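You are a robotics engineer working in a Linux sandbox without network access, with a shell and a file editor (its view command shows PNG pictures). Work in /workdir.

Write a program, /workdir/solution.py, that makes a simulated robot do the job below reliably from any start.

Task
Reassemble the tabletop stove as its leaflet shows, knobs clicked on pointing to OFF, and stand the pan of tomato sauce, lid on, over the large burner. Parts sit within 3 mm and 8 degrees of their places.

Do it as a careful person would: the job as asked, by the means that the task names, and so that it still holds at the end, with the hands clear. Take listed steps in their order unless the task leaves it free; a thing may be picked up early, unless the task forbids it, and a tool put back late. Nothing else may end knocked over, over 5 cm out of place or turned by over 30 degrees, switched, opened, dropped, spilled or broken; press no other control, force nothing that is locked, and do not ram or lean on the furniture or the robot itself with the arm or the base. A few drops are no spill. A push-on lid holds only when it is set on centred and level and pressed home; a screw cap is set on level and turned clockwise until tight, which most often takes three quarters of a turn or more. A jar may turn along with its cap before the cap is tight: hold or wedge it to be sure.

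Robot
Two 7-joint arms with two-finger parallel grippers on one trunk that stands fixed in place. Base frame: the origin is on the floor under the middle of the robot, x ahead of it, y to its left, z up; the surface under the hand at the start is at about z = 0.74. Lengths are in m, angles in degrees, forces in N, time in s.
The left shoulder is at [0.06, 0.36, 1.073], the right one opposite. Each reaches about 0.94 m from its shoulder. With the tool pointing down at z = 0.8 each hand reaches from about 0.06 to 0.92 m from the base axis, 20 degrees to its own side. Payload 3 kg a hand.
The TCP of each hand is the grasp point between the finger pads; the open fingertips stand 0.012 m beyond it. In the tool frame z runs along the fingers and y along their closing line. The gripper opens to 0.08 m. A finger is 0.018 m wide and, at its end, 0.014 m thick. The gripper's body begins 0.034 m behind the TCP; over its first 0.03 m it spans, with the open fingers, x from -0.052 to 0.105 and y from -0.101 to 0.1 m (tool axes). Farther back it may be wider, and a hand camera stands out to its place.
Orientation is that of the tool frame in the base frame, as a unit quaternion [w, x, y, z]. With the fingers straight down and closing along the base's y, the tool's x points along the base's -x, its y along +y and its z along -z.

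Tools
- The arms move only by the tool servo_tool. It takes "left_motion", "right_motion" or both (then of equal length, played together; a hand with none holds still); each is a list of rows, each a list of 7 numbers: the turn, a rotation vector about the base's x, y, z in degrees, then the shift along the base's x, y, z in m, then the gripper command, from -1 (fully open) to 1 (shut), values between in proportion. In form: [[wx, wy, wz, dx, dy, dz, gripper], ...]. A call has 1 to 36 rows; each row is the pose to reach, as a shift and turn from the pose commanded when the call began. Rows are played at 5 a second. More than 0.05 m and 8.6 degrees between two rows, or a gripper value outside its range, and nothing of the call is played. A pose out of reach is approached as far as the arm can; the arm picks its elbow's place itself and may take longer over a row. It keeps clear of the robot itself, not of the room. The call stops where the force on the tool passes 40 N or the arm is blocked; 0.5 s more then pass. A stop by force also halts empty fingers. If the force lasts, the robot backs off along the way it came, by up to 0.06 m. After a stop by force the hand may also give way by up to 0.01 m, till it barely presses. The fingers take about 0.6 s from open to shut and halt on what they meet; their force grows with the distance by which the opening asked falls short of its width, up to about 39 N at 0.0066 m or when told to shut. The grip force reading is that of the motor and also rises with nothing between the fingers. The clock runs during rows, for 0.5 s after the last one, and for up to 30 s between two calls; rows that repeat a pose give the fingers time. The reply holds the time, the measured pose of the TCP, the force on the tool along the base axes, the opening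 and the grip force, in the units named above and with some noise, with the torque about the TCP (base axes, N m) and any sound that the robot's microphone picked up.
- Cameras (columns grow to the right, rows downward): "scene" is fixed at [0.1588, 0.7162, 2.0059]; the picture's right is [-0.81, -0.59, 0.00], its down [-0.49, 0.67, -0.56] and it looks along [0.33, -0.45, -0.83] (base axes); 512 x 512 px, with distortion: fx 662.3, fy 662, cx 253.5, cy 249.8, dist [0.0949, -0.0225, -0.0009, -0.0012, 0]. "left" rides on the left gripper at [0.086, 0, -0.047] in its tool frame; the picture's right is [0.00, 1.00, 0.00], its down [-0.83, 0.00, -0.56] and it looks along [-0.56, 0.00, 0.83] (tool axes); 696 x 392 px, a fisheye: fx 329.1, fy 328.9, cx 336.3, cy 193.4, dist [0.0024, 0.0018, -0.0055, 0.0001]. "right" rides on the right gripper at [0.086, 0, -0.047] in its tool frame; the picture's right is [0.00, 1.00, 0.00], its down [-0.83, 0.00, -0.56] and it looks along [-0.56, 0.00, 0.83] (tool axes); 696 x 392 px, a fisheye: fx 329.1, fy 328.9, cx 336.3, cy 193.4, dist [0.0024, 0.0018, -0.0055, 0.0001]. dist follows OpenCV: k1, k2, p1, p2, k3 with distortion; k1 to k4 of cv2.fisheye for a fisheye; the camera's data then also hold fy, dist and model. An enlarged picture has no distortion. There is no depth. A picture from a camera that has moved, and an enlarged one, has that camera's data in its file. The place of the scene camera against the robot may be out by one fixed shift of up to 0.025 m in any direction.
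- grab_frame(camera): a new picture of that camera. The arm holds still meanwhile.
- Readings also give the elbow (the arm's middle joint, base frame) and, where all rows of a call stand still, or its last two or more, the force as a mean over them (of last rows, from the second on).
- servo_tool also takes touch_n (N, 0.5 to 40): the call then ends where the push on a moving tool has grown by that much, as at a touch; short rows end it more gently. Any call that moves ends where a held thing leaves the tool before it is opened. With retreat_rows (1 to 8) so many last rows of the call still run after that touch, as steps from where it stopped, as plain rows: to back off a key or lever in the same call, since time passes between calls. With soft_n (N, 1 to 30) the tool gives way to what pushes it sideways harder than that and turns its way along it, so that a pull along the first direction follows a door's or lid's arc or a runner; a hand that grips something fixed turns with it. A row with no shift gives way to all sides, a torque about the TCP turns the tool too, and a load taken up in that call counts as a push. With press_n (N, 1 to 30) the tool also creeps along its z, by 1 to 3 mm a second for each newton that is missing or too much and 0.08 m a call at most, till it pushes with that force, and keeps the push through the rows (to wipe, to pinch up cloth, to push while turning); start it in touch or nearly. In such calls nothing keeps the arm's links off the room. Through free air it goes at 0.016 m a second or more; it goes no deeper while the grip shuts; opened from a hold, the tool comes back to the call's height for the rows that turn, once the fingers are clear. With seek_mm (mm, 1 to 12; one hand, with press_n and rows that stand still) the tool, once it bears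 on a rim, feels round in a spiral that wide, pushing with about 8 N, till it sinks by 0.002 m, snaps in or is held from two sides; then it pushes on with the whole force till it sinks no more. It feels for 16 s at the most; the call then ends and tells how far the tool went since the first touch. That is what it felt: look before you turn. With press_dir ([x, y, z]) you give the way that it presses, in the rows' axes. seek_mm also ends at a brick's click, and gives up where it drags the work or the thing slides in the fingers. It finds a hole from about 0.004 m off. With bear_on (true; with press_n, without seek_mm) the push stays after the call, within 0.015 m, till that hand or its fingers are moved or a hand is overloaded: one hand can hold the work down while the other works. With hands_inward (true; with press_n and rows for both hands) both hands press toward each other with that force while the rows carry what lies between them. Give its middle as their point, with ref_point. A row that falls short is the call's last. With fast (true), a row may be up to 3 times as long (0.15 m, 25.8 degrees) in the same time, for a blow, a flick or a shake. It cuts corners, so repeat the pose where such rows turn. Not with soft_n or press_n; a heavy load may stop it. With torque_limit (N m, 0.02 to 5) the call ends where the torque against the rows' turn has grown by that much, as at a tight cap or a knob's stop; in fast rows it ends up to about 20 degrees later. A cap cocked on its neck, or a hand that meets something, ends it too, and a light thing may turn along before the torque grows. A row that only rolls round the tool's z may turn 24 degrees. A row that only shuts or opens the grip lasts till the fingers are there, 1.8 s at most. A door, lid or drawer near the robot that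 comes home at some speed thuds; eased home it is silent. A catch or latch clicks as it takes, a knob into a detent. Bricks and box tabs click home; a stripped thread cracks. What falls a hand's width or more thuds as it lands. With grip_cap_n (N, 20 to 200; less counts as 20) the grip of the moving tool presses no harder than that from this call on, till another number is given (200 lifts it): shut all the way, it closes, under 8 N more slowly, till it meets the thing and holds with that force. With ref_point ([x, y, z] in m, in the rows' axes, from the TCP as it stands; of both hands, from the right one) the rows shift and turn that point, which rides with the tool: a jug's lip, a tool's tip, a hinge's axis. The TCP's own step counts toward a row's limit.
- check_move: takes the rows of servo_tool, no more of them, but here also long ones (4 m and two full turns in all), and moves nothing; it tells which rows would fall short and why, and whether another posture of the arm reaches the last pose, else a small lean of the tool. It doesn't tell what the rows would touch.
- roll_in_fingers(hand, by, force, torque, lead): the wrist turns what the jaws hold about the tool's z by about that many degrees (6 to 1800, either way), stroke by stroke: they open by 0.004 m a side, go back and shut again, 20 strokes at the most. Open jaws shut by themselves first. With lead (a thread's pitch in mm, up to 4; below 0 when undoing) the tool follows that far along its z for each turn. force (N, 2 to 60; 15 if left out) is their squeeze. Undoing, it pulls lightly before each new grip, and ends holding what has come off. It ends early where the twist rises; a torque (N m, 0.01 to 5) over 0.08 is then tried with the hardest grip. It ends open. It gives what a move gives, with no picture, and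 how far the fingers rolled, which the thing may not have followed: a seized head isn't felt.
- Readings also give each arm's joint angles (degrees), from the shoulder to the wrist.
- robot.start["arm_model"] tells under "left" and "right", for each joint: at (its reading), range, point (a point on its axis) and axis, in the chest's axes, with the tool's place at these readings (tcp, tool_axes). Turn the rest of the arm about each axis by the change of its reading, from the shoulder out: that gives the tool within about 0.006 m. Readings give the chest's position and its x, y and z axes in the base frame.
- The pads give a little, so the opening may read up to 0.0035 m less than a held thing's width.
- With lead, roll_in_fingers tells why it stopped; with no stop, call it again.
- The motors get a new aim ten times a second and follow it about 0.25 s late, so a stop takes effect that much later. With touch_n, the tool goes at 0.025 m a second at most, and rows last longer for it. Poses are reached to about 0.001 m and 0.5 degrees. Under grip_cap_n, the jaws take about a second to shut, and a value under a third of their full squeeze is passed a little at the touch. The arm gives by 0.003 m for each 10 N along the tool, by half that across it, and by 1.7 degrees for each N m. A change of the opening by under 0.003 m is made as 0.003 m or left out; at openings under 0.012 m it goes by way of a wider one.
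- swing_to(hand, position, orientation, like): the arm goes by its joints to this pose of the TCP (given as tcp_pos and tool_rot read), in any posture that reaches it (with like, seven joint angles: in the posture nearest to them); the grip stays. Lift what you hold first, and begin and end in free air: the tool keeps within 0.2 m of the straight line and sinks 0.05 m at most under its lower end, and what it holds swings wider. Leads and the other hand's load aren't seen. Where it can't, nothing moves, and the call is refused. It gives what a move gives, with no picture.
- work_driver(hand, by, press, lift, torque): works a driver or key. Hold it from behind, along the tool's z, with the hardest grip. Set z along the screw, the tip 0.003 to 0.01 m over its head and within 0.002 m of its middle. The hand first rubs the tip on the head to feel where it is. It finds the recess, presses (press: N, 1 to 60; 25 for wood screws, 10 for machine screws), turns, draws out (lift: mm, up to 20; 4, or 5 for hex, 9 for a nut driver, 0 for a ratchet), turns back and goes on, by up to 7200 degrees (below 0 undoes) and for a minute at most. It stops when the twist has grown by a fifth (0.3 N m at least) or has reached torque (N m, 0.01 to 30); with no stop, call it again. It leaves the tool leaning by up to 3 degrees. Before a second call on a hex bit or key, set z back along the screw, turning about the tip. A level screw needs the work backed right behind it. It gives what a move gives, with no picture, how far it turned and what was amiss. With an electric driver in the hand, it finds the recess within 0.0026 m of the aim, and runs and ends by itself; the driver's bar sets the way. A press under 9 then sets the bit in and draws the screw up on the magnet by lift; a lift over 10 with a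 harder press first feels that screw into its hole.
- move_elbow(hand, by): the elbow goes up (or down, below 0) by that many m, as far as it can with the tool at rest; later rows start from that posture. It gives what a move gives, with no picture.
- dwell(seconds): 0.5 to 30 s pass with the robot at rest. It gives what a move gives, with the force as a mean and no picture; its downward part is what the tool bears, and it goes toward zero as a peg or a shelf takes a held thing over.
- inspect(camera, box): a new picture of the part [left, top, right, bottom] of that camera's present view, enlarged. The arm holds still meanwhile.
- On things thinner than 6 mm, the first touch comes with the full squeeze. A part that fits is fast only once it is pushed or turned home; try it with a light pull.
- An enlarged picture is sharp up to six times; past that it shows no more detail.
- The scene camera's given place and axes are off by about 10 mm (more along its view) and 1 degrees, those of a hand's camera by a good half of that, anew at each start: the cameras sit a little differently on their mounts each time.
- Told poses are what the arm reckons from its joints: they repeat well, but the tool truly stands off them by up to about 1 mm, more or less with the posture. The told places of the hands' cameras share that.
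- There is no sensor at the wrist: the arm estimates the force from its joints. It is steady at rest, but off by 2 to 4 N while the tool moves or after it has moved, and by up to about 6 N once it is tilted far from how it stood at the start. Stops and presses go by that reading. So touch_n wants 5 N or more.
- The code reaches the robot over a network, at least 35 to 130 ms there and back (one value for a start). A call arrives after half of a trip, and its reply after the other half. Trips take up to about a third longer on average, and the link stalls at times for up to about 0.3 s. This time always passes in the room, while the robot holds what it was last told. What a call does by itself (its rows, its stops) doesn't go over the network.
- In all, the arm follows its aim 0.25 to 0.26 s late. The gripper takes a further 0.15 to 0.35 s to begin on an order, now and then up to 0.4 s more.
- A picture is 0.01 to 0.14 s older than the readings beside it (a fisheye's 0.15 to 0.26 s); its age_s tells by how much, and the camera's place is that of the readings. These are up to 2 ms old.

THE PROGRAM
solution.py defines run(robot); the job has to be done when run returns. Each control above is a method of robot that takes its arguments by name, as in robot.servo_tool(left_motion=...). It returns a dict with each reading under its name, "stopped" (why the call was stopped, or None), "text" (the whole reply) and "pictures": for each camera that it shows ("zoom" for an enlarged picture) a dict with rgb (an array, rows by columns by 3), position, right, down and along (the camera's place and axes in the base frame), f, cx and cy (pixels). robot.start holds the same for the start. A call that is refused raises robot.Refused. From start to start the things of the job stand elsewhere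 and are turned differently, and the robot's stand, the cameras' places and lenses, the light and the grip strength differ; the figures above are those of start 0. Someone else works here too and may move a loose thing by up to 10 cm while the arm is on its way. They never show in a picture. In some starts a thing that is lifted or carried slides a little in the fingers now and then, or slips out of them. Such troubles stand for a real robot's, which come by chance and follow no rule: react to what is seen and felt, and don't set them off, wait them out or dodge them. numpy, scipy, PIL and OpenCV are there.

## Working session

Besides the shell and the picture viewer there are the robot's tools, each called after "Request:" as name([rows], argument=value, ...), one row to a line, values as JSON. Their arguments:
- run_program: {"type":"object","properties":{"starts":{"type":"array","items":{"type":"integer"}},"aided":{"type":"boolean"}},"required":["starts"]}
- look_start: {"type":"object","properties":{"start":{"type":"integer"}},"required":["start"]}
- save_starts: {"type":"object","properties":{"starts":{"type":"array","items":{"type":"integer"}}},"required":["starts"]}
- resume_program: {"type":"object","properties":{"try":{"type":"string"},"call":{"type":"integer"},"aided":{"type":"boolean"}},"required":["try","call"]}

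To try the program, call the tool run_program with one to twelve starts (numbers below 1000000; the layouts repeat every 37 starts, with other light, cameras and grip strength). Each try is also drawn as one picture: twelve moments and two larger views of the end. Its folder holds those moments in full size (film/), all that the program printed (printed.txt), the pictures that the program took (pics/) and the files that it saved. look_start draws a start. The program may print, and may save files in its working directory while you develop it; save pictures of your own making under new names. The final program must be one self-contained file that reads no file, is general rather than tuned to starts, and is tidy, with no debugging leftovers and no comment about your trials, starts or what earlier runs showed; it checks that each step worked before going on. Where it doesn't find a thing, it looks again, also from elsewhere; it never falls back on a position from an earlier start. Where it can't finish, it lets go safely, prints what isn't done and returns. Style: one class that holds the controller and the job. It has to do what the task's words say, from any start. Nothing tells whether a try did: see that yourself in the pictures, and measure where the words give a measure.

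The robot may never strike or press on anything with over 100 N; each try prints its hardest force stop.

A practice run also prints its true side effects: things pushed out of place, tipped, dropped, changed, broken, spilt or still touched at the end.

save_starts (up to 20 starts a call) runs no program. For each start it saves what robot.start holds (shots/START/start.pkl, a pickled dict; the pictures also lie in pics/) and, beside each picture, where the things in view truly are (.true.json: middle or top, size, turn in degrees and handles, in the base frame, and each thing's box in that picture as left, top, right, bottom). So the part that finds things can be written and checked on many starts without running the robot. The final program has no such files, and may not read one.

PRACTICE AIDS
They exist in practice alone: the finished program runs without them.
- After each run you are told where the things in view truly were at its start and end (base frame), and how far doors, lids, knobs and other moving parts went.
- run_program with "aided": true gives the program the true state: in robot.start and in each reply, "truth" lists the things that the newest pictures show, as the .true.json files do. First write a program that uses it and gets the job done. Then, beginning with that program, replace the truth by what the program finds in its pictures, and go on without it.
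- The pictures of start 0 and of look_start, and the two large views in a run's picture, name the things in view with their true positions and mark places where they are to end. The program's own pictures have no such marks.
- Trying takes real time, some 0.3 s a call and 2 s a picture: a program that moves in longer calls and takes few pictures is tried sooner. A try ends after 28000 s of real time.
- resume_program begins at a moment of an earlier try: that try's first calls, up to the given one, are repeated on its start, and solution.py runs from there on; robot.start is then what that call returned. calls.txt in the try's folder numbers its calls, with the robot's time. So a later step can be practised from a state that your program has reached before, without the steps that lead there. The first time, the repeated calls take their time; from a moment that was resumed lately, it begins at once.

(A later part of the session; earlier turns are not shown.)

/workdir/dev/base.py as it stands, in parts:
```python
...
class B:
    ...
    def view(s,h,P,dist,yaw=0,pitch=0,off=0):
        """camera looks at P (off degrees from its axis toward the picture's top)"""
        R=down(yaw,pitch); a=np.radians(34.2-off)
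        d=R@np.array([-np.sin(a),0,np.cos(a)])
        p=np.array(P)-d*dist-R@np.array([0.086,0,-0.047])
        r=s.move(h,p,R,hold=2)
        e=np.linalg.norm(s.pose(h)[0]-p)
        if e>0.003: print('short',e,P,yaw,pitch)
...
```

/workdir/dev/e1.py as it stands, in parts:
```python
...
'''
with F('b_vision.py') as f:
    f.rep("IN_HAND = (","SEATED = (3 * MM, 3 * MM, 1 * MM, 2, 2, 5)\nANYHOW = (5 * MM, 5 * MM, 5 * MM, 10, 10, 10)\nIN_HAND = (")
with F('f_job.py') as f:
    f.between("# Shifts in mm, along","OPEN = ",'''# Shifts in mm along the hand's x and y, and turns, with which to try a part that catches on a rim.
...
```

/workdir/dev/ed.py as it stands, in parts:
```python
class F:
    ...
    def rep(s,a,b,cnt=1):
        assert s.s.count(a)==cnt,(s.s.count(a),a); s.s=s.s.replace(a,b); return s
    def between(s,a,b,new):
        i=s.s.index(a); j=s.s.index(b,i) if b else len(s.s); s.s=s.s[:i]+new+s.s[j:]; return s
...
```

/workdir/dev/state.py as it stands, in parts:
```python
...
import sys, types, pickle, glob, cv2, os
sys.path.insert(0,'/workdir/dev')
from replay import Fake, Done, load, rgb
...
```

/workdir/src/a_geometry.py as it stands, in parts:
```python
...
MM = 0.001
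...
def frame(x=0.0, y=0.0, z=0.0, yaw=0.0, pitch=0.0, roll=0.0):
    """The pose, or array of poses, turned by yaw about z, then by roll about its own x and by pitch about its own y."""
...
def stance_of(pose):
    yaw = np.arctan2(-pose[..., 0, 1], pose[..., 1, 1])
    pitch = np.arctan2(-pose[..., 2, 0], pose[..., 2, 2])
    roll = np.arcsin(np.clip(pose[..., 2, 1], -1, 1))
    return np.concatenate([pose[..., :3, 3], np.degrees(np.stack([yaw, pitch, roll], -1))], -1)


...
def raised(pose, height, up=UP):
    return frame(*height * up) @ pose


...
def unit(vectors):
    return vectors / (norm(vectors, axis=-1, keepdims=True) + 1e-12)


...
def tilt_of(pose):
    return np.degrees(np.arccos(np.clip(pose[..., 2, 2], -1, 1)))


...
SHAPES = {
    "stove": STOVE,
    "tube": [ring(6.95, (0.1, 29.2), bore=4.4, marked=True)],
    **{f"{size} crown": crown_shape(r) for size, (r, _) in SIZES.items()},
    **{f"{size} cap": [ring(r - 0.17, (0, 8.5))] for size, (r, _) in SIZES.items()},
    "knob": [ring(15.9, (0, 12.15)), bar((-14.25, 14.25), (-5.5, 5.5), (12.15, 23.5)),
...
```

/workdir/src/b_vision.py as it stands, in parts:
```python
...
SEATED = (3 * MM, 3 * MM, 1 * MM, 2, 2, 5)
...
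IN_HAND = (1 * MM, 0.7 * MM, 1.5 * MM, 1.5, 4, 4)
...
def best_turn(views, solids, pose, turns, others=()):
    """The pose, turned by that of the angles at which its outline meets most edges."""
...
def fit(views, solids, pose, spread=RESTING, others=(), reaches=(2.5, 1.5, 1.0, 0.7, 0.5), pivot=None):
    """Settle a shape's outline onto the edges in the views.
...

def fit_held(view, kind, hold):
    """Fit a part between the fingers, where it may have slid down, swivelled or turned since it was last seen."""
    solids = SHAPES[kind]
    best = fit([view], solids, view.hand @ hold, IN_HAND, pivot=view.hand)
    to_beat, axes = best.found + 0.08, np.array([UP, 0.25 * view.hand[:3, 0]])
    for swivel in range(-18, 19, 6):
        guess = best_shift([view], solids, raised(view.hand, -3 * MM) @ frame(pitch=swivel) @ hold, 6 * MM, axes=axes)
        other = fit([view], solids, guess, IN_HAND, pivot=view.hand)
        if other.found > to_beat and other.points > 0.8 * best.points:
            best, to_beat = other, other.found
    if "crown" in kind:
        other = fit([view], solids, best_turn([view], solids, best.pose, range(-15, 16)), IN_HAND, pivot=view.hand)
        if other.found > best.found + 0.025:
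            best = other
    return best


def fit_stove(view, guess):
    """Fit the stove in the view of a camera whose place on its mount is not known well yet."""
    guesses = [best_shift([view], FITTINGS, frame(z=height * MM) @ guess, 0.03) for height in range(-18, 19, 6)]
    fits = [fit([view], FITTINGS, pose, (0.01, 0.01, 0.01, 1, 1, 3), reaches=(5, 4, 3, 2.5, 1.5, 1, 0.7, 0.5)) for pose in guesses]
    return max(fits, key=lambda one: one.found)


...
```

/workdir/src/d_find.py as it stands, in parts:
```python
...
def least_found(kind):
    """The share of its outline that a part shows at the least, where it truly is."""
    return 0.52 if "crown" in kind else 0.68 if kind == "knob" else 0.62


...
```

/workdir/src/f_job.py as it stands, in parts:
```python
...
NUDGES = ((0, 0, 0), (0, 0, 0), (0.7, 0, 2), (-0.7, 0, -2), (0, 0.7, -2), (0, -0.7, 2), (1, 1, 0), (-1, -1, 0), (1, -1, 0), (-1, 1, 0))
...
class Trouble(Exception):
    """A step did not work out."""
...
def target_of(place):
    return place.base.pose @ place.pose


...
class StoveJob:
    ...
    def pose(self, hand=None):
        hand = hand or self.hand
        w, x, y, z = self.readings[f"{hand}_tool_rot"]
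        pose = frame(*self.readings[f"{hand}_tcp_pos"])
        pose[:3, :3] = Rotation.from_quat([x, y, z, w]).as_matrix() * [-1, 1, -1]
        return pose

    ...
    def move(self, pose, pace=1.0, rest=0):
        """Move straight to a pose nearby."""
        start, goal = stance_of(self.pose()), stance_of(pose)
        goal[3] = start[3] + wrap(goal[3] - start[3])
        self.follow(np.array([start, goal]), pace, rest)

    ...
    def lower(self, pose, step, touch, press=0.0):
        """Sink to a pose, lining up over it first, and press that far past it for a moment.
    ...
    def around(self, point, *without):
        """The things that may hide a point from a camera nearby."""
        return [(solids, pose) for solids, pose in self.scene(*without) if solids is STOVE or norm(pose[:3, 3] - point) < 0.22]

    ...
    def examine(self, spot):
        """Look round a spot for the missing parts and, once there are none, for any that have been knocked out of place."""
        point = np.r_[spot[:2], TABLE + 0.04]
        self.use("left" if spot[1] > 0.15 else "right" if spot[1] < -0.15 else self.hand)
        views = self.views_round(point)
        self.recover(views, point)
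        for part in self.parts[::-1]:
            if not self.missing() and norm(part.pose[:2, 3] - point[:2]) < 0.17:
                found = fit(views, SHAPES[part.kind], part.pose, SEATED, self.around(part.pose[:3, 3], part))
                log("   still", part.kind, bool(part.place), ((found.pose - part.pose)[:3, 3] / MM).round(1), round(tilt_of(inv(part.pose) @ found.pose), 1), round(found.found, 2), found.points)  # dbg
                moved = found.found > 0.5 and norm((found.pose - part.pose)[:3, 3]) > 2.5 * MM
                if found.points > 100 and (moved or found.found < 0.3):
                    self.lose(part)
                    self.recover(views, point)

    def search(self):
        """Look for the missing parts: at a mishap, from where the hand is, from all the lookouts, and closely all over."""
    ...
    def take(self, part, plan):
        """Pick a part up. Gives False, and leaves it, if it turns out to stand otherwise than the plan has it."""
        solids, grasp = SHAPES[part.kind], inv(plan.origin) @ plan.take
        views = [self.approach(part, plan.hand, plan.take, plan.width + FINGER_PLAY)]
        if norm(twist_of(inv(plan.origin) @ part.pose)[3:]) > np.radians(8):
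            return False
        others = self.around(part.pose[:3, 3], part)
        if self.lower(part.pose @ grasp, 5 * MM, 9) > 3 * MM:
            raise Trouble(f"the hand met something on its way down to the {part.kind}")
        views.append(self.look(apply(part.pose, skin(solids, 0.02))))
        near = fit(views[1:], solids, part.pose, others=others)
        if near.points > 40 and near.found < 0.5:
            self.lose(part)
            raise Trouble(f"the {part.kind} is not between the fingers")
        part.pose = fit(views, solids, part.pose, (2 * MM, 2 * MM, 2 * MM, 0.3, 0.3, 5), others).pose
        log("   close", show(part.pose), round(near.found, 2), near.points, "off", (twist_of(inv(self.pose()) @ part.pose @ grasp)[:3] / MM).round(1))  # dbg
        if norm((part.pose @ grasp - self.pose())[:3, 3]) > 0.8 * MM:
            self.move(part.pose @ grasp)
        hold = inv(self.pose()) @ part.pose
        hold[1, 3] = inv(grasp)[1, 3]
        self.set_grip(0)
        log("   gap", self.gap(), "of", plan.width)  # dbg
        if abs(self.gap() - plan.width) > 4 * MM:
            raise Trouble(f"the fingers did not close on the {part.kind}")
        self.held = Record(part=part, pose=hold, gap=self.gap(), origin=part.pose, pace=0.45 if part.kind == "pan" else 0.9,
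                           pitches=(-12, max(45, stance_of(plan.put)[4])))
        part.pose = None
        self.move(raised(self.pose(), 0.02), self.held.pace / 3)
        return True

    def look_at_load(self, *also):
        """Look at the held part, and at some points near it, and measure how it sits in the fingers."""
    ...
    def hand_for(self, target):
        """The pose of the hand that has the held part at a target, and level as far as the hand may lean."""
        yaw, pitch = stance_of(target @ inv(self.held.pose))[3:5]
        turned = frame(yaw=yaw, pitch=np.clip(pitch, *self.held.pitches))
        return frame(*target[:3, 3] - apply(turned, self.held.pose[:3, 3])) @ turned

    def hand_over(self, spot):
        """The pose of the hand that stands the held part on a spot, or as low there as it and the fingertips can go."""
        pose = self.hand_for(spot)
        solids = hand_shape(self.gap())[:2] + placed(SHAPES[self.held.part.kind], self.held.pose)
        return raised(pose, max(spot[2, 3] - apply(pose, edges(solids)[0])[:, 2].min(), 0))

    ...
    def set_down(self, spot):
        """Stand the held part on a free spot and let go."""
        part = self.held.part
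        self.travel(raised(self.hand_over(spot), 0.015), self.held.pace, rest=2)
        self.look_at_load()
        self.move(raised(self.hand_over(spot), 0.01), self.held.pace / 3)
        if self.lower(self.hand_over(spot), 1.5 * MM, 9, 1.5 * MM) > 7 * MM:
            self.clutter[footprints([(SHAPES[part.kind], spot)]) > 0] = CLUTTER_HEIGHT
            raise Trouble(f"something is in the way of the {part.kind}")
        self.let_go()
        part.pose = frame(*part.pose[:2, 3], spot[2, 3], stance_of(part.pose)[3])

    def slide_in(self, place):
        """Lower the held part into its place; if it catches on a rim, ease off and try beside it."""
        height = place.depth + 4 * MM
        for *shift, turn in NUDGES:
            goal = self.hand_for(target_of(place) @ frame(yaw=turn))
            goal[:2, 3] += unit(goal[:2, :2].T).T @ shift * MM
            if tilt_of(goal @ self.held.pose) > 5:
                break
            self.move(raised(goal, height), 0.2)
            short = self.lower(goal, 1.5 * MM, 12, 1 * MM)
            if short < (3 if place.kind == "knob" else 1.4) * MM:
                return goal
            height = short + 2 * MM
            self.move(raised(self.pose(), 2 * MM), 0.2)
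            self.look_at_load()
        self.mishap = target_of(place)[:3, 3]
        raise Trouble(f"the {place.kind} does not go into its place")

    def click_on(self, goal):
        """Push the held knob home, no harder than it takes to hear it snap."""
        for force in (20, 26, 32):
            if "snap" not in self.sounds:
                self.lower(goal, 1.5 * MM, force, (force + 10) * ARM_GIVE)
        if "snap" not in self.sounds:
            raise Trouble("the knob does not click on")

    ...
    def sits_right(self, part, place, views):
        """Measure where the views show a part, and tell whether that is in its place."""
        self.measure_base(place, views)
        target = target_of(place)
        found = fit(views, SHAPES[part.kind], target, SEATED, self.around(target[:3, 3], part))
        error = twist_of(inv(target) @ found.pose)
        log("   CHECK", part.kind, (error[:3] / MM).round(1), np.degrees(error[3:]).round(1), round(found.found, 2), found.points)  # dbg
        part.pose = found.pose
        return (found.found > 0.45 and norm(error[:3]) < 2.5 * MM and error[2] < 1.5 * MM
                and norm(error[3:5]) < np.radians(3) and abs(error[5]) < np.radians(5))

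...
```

```bash
cd /workdir && cat dev/ed.py dev/build.sh && cat dev/logwrap.py | head -120 && ls dev && ls runs | tail -20
```

```text
class F:
    def __init__(s,p): s.p='/workdir/src/'+p; s.s=open(s.p).read()
    def rep(s,a,b,cnt=1):
        assert s.s.count(a)==cnt,(s.s.count(a),a); s.s=s.s.replace(a,b); return s
    def between(s,a,b,new):
        i=s.s.index(a); j=s.s.index(b,i) if b else len(s.s); s.s=s.s[:i]+new+s.s[j:]; return s
    def __enter__(s): return s
    def __exit__(s,t,*a):
        if t is None: open(s.p,'w').write(s.s)
#!/bin/bash
cd /workdir
if [ "$1" = clean ]; then cat src/[a-z]_*.py | grep -v '# dbg$' > solution.py; else cat src/[a-z]_*.py dev/logwrap.py > solution.py; fi
if [ "$1" = drop ]; then echo "DROPS = dict($2)" >> solution.py; fi
python3 -c "import ast;ast.parse(open('solution.py').read())"; wc -l solution.py


# ---- development only: log of the calls
_run = run
np.set_printoptions(suppress=True, precision=3, linewidth=200, legacy="1.25")
def show(p): return np.r_[p[:3,3]*1000,np.degrees(np.arctan2(p[1,0],p[0,0])),tilt_of(p)].round(1)
_calls = []
def log(*a):
    with open("dbg.txt", "a") as f: print(f"[{len(_calls)}]", *a, file=f)
def dump(job, views, kind, point):
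    import pickle
    things=[(t.kind,t.pose) for t in [job.stove,*job.parts] if t.pose is not None]
    V=[{k:v for k,v in vars(w).items() if k not in("image","blurred","rgb")} for w in views]
    calls=[i+1 for i,c in enumerate(_calls) if c[0]=="inspect"][-len(views):]
    pickle.dump(dict(views=V,calls=calls,kind=kind,point=point,things=things),open(f"loc_{len(_calls)}_{kind.replace(' ','')}.pkl","wb"))
DROPS = {}
log_ = log
def run(robot):
    import pickle, traceback
    log = _calls
    import random
    rnd = random.Random(int(robot.start["left_tcp_pos"][0]*1e4)+int(robot.start["right_tcp_pos"][1]*1e4)); state = dict(held=None, drop=False, count=0)
    def inject(name, kw):
        held = job.held
        if name != "servo_tool" or not held or "touch_n" in kw: return None
        if state["held"] is not held:
            state.update(held=held, drop=rnd.random() < DROPS.get(held.part.kind.split()[-1], 0))
        key = [k for k in kw if k.endswith("_motion")][0]; rows = kw[key]
        if not state["drop"] or np.hypot(*rows[-1][3:5]) < 0.08 or tilt_of(held.origin) > 4 or held.origin[2,3] > TABLE+0.004: return None
        state["drop"] = False
        k = rnd.randrange(0, max(1, min(7, len(rows) - 3))); opened = max(-1, 1 - 2 * (held.gap + 0.012) / OPEN)
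        r = dict(robot.servo_tool(**{key: rows[:k] + [row[:6] + [opened] for row in (rows[k:] + rows[-1:] * 4)[:4]]}))
        r["stopped"] = "INJECTED the held thing left the tool"
        return r
    class Logged:
        start = robot.start
        Refused = robot.Refused
        def __getattr__(self, name):
            def call(**kw):
                try:
                    r = inject(name, kw) or getattr(robot, name)(**kw)
                except robot.Refused as e:
                    log.append((name, kw, {"refused": str(e)})); raise
                s = dict(r)
                s["pictures"] = {c: {k: v for k, v in p.items() if k != "rgb"} for c, p in r.get("pictures", {}).items()}
                log.append((name, kw, s))
                return r
            return call
    if DROPS.get("misturn"):
        plain, done = StoveJob.slide_in, []
        def slide_in(self, place):
            if "crown" not in place.kind or place.kind in done: return plain(self, place)
            done.append(place.kind); pose = place.pose; place.pose = pose @ frame(yaw=rnd.choice([-1, 1]) * rnd.uniform(6, 10)); log_("MISTURN")
            try: return plain(self, place)
            finally: place.pose = pose
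        StoveJob.slide_in = slide_in
    try:
        job = StoveJob(Logged()); job.run()
    except Exception:
        import traceback
        with open('dbg.txt','a') as f: traceback.print_exc(file=f)
        print(traceback.format_exc()[-300:])
    finally:
        import resource, time; log_("peak MB", resource.getrusage(resource.RUSAGE_SELF).ru_maxrss // 1024, "cpu", round(time.process_time()))
        pickle.dump((robot.start, log), open("log.pkl", "wb"))
ba.py
base.py
build.sh
calls.py
cam.py
cmd.py
conv.py
e1.py
ed.py
feet.pkl
founds.py
geo1.py
geo2.py
geo3.py
geo4.py
grips.py
holds.py
ins.py
jams.py
knobz.py
lib.py
logwrap.py
mk_clut.py
mont.py
mount1_left.pkl
mount1_right.pkl
mountref1_left.pkl
mountref1_right.pkl
pic.py
replay.py
shape.py
slides.py
slips.py
state.py
stats.py
sum.py
t_20.py
t_20b.py
t_20c.py
t_210.py
t_ba.py
t_cal.py
t_cal2.py
t_clut.py
t_counter.py
t_find.py
t_fit.py
t_fp.py
t_hold.py
t_ik.py
t_loc.py
t_loc2.py
t_loc3.py
t_lying.py
t_mem.py
t_pan.py
t_plan.py
t_plan2.py
t_prof.py
t_puts.py
t_puts2.py
t_route.py
t_shape.py
t_shape2.py
t_smoke.py
t_stove.py
t_swing.py
t_turn.py
t_view.py
t_views.py
trace.py
truth.py
wind.py
019_start110
019_start112
019_start113
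019_start131
020_start168
020_start200
020_start201
020_start202
020_start203
020_start204
020_start205
020_start206
020_start207
020_start208
020_start209
020_start210
021_start210
021_start211
021_start212
021_start213
```

```bash
cd /workdir && cp -r src bak/v7_src && cat > /tmp/e.py <<'EOF'
import sys; sys.path.insert(0,'/workdir/dev')
from ed import F
with F('b_vision.py') as f:
    f.rep('''def fit_held(view, kind, hold):''','''def recheck_turn(views, kind, found, reach, spread, others=(), pivot=None):
    """Only its fork shows how a crown is turned: fit it again at its best turn within reach, and keep the better fit."""
    if "crown" not in kind:
        return found
    turned = best_turn(views, SHAPES[kind], found.pose, range(-reach, reach + 1), others)
    again = fit(views, SHAPES[kind], turned, spread, others, pivot=pivot)
    return again if again.found > found.found + 0.025 else found


def fit_held(view, kind, hold):''')
    f.between('''    if "crown" in kind:
        other = fit([view], solids, best_turn(''','''def fit_stove''','''    return recheck_turn([view], kind, best, 15, IN_HAND, pivot=view.hand)


''')
with F('f_job.py') as f:
    f.rep('''pitches=(-12, max(45, stance_of(plan.put)[4])))''','''pitches=(-22, max(45, stance_of(plan.put)[4])), blocked=False)''')
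    f.rep('''        if self.lower(self.hand_over(spot), 1.5 * MM, 9, 1.5 * MM) > 7 * MM:
            self.clutter''','''        if self.lower(self.hand_over(spot), 1.5 * MM, 9, 1.5 * MM) > 7 * MM and not self.held.blocked:
            self.held.blocked = True  # if the next spot is no better, something hangs under the part
            self.clutter''')
    f.between('''    def slide_in(self, place):''','''    def click_on''','''    def line_up(self, place, height, nudge=(0, 0, 0)):
        """Hold the part level at a height over its place. Gives the pose of the hand that has it in there."""
        goal = self.hand_for(target_of(place) @ frame(yaw=nudge[2]))
        goal[:2, 3] += unit(goal[:2, :2].T).T @ nudge[:2] * MM
        self.move(raised(goal, height), 0.2)
        return goal

    def slide_in(self, place):
        """Lower the held part into its place; if it catches on a rim, ease off and try beside it.

        Each catch swivels it in the fingers. When the hand cannot make up for more, it draws the part off straight.
        """
        height = place.depth + 4 * MM
        for nudge in NUDGES:
            goal = self.line_up(place, height, nudge)
            if stance_of(goal)[4] < -13 or tilt_of(goal @ self.held.pose) > 5:
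                break
            short = self.lower(goal, 1.5 * MM, 12, 1 * MM)
            if short < (3 if place.kind == "knob" else 1.4) * MM:
                return goal
            height = short + 2 * MM
            self.move(raised(self.pose(), 2 * MM), 0.2)
            self.mishap = target_of(place)[:3, 3]
            self.look_at_load()
        self.move(raised(self.line_up(place, height), place.depth + 0.01), 0.2)
        raise Trouble(f"the {place.kind} does not go into its place")

''')
    f.rep('''            self.mishap = target_of(place)[:3, 3]
            self.look_at_load()
        self.move(raised(self.line_up''','''            self.look_at_load()
        self.mishap = target_of(place)[:3, 3]
        self.move(raised(self.line_up''')
    f.rep('''        found = fit(views, SHAPES[part.kind], target, SEATED, self.around(target[:3, 3], part))
''','''        others = self.around(target[:3, 3], part)
        found = recheck_turn(views, part.kind, fit(views, SHAPES[part.kind], target, SEATED, others), 25, SEATED, others)
''')
    f.rep('''(moved or found.found < 0.3)''','''(moved or found.found < least_found(part.kind) - 0.12)''')
EOF
python3 /tmp/e.py && cat dev/t_prof.py dev/replay.py && grep -h "still" runs/0{15,16,17,18,19,20,21}_*/dbg.txt | awk '{ $1=""; print }' | sort | head -150
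```

```text
import replay, cProfile, pstats, resource
from replay import *
import lib
lib.log=lambda *a:None; lib.dump=lambda *a:None
R=Fake(sys.argv[1]); job=StoveJob(R); R.job=job
def go():
    try: job.run()
    except (Done,AssertionError) as e: print('end',R.i,repr(e))
p=cProfile.Profile(); p.runcall(go); pstats.Stats(p).sort_stats('cumtime').print_stats(45)
print(resource.getrusage(resource.RUSAGE_SELF).ru_maxrss//1024)
from lib import *
class Done(Exception): pass
def load(d):
    st,log=pickle.load(open(d+'/log.pkl','rb'))
    files=[f for f in sorted(glob.glob(d+'/pics/*.png'),key=lambda f:int(f.split('/')[-1].split('_')[0])) if not f.split('/')[-1].startswith('000')]
    k=0
    for n,kw,r in log:
        for c,p in r.get('pictures',{}).items():
            if k<len(files): assert c in files[k],(c,files[k]); p['file']=files[k]
            k+=1
    return st,log
def rgb(r):
    for p in r.get('pictures',{}).values():
        if 'rgb' not in p: p['rgb']=cv2.imread(p['file'])[...,::-1].copy()
    return r
class Fake:
    class Refused(Exception): pass
    def __init__(s,d,stop=None): s.start,s.log=load(d); s.i=0; s.stop=stop or len(s.log)
    def __getattr__(s,name):
        def call(**kw):
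            if s.i>=s.stop: raise Done()
            while name!='servo_tool' and s.log[s.i][0]=='servo_tool':
                s.job.readings.update(s.log[s.i][2]); s.i+=1
            n,k,r=s.log[s.i]
            if n!=name and name=='servo_tool': return {**s.job.readings,'stopped':None,'heard':''}
            assert n==name,(s.i,n,name)
            s.i+=1
            return rgb(r)
        return call
VERBOSE=[True]
def log(*a):
    if VERBOSE[0]: print(f'[{ROBOT.i}]',*a)
def view_at(log_,i,hand,mount):
    n,kw,r=log_[i-1]; prev=[x[2] for x in log_[:i] if f'{hand}_tcp_pos' in x[2]][-1]
    w,x,y,z=prev[f'{hand}_tool_rot']; P=frame(*prev[f'{hand}_tcp_pos']); P[:3,:3]=Rotation.from_quat([x,y,z,w]).as_matrix()*[-1,1,-1]
    return view_of(list(rgb(r)['pictures'].values())[0],P,mount,prev[f'{hand}_finger_gap'])
 still knob False [ 0. 0. -0.] 0.0 0.89 342
 still knob False [ 0.2 -0.1 -0.1] 1.7 0.63 164
 still knob False [ 0.2 0.3 -0.3] 0.1 0.95 330
 still knob False [ 0.2 0.3 -0.3] 0.2 0.94 330
 still knob False [ 0.3 -0. 0.4] 0.6 0.88 331
 still knob False [ 0.3 -0.4 0.9] 0.2 0.83 311
 still knob False [ 0.5 -0. -0.6] 0.8 0.59 170
 still knob False [ 0.5 -0. 0.3] 0.4 0.89 330
 still knob False [ 1.2 -0.5 0.4] 0.7 0.52 335
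 still knob False [-0. 0. -0.] 0.1 0.77 241
 still knob False [-0. 0.1 -0.2] 0.2 0.91 327
 still knob False [-0. 0.5 0.1] 1.0 0.52 286
 still knob False [-0.1 -0. 0.5] 0.0 0.93 327
 still knob False [-0.1 -0. 0.6] 1.1 0.85 325
 still knob False [-0.1 -0.1 -0.1] 0.5 0.94 327
 still knob False [-0.1 -0.2 -0.5] 0.3 0.91 326
 still knob False [-0.1 -0.3 -0. ] 0.4 0.92 331
 still knob False [-0.1 -0.5 0.3] 0.6 0.91 334
 still knob False [-0.1 0.1 -0.6] 0.2 0.93 326
 still knob False [-0.1 0.1 0. ] 0.5 0.91 331
 still knob False [-0.1 0.6 -0.1] 0.2 0.94 332
 still knob False [-0.1 0.7 0.7] 0.4 0.94 332
 still knob False [-0.2 -0.1 -0.1] 0.4 0.94 327
 still knob False [-0.2 0.1 -0.6] 0.2 0.93 331
 still knob False [-0.2 0.2 0.7] 0.3 0.86 340
 still knob False [-0.2 0.4 0.2] 0.3 0.92 325
 still knob False [-0.2 0.6 0.5] 0.3 0.94 329
 still knob False [-0.2 0.7 0.5] 0.3 0.96 332
 still knob False [-0.3 -0.2 -0.3] 0.2 0.93 331
 still knob False [-0.3 -0.2 -0.3] 0.3 0.91 331
 still knob False [-0.3 -0.2 -0.5] 0.3 0.9 332
 still knob False [-0.3 0. -0.1] 0.1 0.94 328
 still knob False [-0.3 0. -0.3] 0.7 0.92 325
 still knob False [-0.3 0. 0.2] 0.6 0.87 327
 still knob False [-0.3 0. 0.3] 0.2 0.96 334
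 still knob False [-0.3 0.1 -0.1] 0.6 0.91 328
 still knob False [-0.3 0.1 -0.4] 0.3 0.95 331
 still knob False [-0.3 0.1 0.5] 0.4 0.92 333
 still knob False [-0.3 0.2 -0. ] 0.3 0.92 330
 still knob False [-0.3 0.2 -0. ] 0.3 0.93 322
 still knob False [-0.3 0.2 -0.1] 0.6 0.93 324
 still knob False [-0.3 0.2 -0.6] 0.3 0.93 325
 still knob False [-0.3 0.2 0.2] 0.1 0.93 326
 still knob False [-0.3 0.2 0.3] 0.3 0.92 326
 still knob False [-0.3 0.3 -0.6] 0.6 0.92 328
 still knob False [-0.3 0.6 0.8] 0.4 0.93 329
 still knob False [-0.3 0.7 -0.6] 0.1 0.94 331
 still knob False [-0.4 -0.1 -0.5] 0.5 0.9 325
 still knob False [-0.4 -0.1 0.1] 0.1 0.93 329
 still knob False [-0.4 -0.2 -0. ] 0.2 0.92 331
 still knob False [-0.4 -0.2 -0.1] 0.2 0.91 331
 still knob False [-0.4 -0.2 -0.1] 0.3 0.94 330
 still knob False [-0.4 -0.2 -0.3] 0.2 0.94 329
 still knob False [-0.4 -0.4 0.1] 0.1 0.89 330
 still knob False [-0.4 0.1 -0.2] 0.3 0.89 328
 still knob False [-0.4 0.1 -0.2] 0.6 0.91 331
 still knob False [-0.4 0.1 -0.4] 0.2 0.93 330
 still knob False [-0.4 0.1 0.2] 0.2 0.92 330
 still knob False [-0.4 0.2 -0. ] 0.6 0.92 326
 still knob False [-0.4 0.2 0.7] 0.5 0.94 339
 still knob False [-0.4 0.3 -0. ] 0.7 0.91 327
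 still knob False [-0.4 0.3 -0.7] 0.4 0.94 322
 still knob False [-0.4 0.3 0. ] 0.4 0.93 322
 still knob False [-0.4 0.4 0. ] 0.2 0.91 328
 still knob False [-0.4 0.6 0.5] 0.1 0.91 332
 still knob False [-0.5 -0. -0.2] 0.1 0.9 329
 still knob False [-0.5 -0.2 -0. ] 0.1 0.94 329
 still knob False [-0.5 -0.2 -2.3] 0.5 0.85 332
 still knob False [-0.5 -0.2 0. ] 0.2 0.94 327
 still knob False [-0.5 -0.3 -0. ] 0.3 0.92 328
 still knob False [-0.5 0.1 -0.1] 0.2 0.91 328
 still knob False [-0.5 0.1 -0.2] 0.2 0.9 328
 still knob False [-0.5 0.1 -0.5] 0.0 0.91 323
 still knob False [-0.5 0.1 0.1] 0.1 0.91 329
 still knob False [-0.5 0.2 -0. ] 0.3 0.91 329
 still knob False [-0.5 0.3 -0. ] 0.3 0.95 332
 still knob False [-0.5 0.3 -0.6] 0.2 0.92 328
 still knob False [-0.5 0.3 0.5] 0.5 0.91 328
 still knob False [-0.5 0.5 -0.1] 0.3 0.94 328
 still knob False [-0.6 -0. -0.2] 0.1 0.92 330
 still knob False [-0.6 -0.5 -0.6] 0.2 0.88 328
 still knob False [-0.6 -0.6 -0.4] 0.1 0.94 328
 still knob False [-0.6 0. 0.1] 0.4 0.89 328
 still knob False [-0.6 0.1 0.3] 0.2 0.93 329
 still knob False [-0.6 0.2 0.5] 0.4 0.94 339
 still knob False [-0.6 0.2 0.5] 0.5 0.92 333
 still knob False [-0.6 0.3 -0.1] 0.3 0.87 328
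 still knob False [-0.6 0.3 -0.7] 0.2 0.93 331
 still knob False [-0.6 0.3 0.5] 0.6 0.88 329
 still knob False [-0.6 0.5 -0.7] 0.5 0.92 327
 still knob False [-0.6 0.6 0.5] 0.2 0.91 332
 still knob False [-0.6 0.7 -0. ] 0.3 0.93 332
 still knob False [-0.7 0.3 -0.3] 0.3 0.86 328
 still knob False [-0.7 0.5 -0.1] 0.3 0.94 332
 still knob False [-0.7 0.5 -0.3] 0.3 0.9 327
 still knob False [-0.7 0.7 -0.1] 0.2 0.95 330
 still knob False [-0.7 1.1 -0.4] 1.0 0.78 322
 still knob False [-0.7 1.2 0.9] 1.1 0.77 331
 still knob False [-0.8 -0.2 -0.2] 0.0 0.94 329
 still knob False [-0.8 0.4 -0.7] 0.4 0.92 329
 still knob False [-0.8 0.5 -0.2] 0.5 0.88 329
 still knob False [-0.8 0.6 -0.8] 0.2 0.84 336
 still knob False [-0.8 0.6 0.3] 0.5 0.9 326
 still knob False [-0.9 0.2 0. ] 0.1 0.93 328
 still knob False [-1.5 -0.2 -0.1] 0.9 0.54 297
 still knob False [-1.8 0.3 0.4] 0.1 0.95 300
 still knob False [0. 0.4 0.5] 0.4 0.95 337
 still knob False [0. 0.6 0. ] 0.2 0.95 331
 still knob False [0.1 0.4 0.4] 0.2 0.96 330
 still knob False [0.1 0.6 0.9] 0.4 0.81 298
 still knob False [0.2 0.1 0.1] 0.1 0.94 327
 still knob False [0.2 0.2 0.7] 0.5 0.84 336
 still knob False [0.2 0.4 0.4] 0.4 0.95 331
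 still knob False [0.3 0.3 0.4] 2.8 0.67 367
 still knob False [0.3 0.5 0.6] 0.3 0.95 333
 still knob False [0.4 0.3 0.4] 0.2 0.96 338
 still knob True [ 0. -0. -0.] 0.6 0.95 331
 still knob True [ 0.1 -0.8 0.2] 0.3 0.87 338
 still knob True [ 0.2 -0.1 0.4] 0.1 0.91 319
 still knob True [ 0.3 0.4 -0.1] 0.4 0.94 339
 still knob True [ 0.4 -1.2 -0. ] 0.3 0.83 334
 still knob True [ 0.4 0.2 -0.4] 0.4 0.91 334
 still knob True [ 0.7 0.4 -0.3] 0.8 0.78 320
 still knob True [-0.2 -0.8 -0.3] 0.3 0.84 304
 still knob True [-1.6 -1.9 0.7] 0.3 0.72 307
 still knob True [-1.6 -2. 0.7] 0.9 0.84 332
 still knob True [-1.6 -2.1 0.8] 0.7 0.85 338
 still knob True [0.3 0.1 0.1] 0.2 0.91 335
 still knob True [0.3 0.2 0.2] 0.3 0.92 324
 still knob True [0.5 0.4 0.4] 0.2 0.91 329
 still large cap False [ 0. -0.3 0.1] 1.1 0.92 316
 still large cap False [ 0.1 -0.1 -0.4] 1.0 0.95 251
 still large cap False [ 0.1 -0.4 -0.2] 1.4 0.95 319
 still large cap False [ 0.1 0.5 -1.1] 0.6 0.85 320
 still large cap False [ 0.2 -0.3 0.8] 0.7 0.95 295
 still large cap False [ 0.2 -0.4 -0.1] 1.0 0.93 305
 still large cap False [ 0.3 -0.7 -0.4] 1.1 0.96 322
 still large cap False [ 0.4 0.1 -0.3] 1.2 0.93 254
 still large cap False [ 0.8 -0.2 0.3] 0.5 0.97 282
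 still large cap False [-0. -0. -1.] 1.6 0.92 323
 still large cap False [-0. -1. -0.3] 0.4 0.97 319
 still large cap False [-0.1 -0. -0.2] 0.9 0.9 317
 still large cap False [-0.1 -0.4 0.9] 0.4 0.94 320
 still large cap False [-0.1 -0.7 0.1] 1.1 0.96 317
 still large cap False [-0.1 -1.5 -0.2] 0.4 0.96 319
 still large cap False [-0.1 0.3 -0.8] 0.6 0.95 321
 still large cap False [-0.1 0.4 0.1] 1.4 0.93 321
 still large cap False [-0.1 0.5 -0.1] 0.7 0.97 271
 still large cap False [-0.1 0.6 0. ] 0.7 0.96 297
 still large cap False [-0.2 -0. 0. ] 1.1 0.94 319
```

```bash
cd /workdir && grep -H "still" runs/0{15,16,17,18,19,20}_*/dbg.txt | python3 -c "
import sys,re,collections
d=collections.defaultdict(list)
for l in sys.stdin:
    m=re.search(r'runs/(\S+)/dbg.txt:\[(\d+)\]\s+still (.*?) (True|False) \[(.*?)\] (\S+) (\S+) (\d+)',l)
    if not m: continue
    run,call,kind,fit,sh,tilt,found,pts=m.groups()
    if int(pts)>100: d[(kind.split()[-1],fit)].append((float(found),run,call,sh,pts))
for k,v in sorted(d.items()):
    v.sort(); print(k,len(v),[ (a,b,c,e) for a,b,c,_,e in v[:9] if a<0.62])
"
```

```text
('cap', 'False') 162 [(0.5, '017_start106', '342', '293'), (0.5, '017_start106', '743', '304'), (0.51, '017_start102', '248', '229'), (0.51, '017_start102', '396', '229'), (0.51, '017_start106', '497', '293'), (0.52, '017_start102', '1095', '248'), (0.52, '017_start106', '548', '262'), (0.54, '017_start102', '811', '248'), (0.54, '017_start106', '639', '262')]
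('cap', 'True') 41 []
('crown', 'False') 31 [(0.39, '017_start102', '248', '726'), (0.4, '017_start101', '363', '865'), (0.41, '017_start102', '223', '743'), (0.42, '017_start106', '315', '852'), (0.44, '017_start106', '342', '842'), (0.6, '017_start101', '291', '883')]
('crown', 'True') 144 [(0.44, '017_start103', '312', '647'), (0.46, '017_start103', '275', '667'), (0.55, '017_start105', '612', '161')]
('knob', 'False') 107 [(0.52, '018_start113', '556', '335'), (0.52, '018_start113', '595', '286'), (0.54, '018_start113', '400', '297'), (0.59, '018_start109', '620', '170')]
('knob', 'True') 14 []
('lid', 'False') 63 []
('pan', 'False') 30 []
('pan', 'True') 1 []
('stand', 'False') 109 []
('stand', 'True') 7 []
('tube', 'False') 83 [(0.25, '019_start110', '187', '172'), (0.27, '017_start101', '481', '150'), (0.43, '018_start131', '181', '245'), (0.46, '017_start101', '687', '245'), (0.46, '017_start102', '553', '244'), (0.46, '017_start102', '970', '244'), (0.47, '017_start101', '777', '243'), (0.47, '017_start102', '1111', '244'), (0.47, '017_start102', '416', '244')]
('tube', 'True') 112 [(0.1, '017_start101', '363', '117'), (0.13, '017_start106', '315', '107'), (0.14, '017_start102', '223', '109')]
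```

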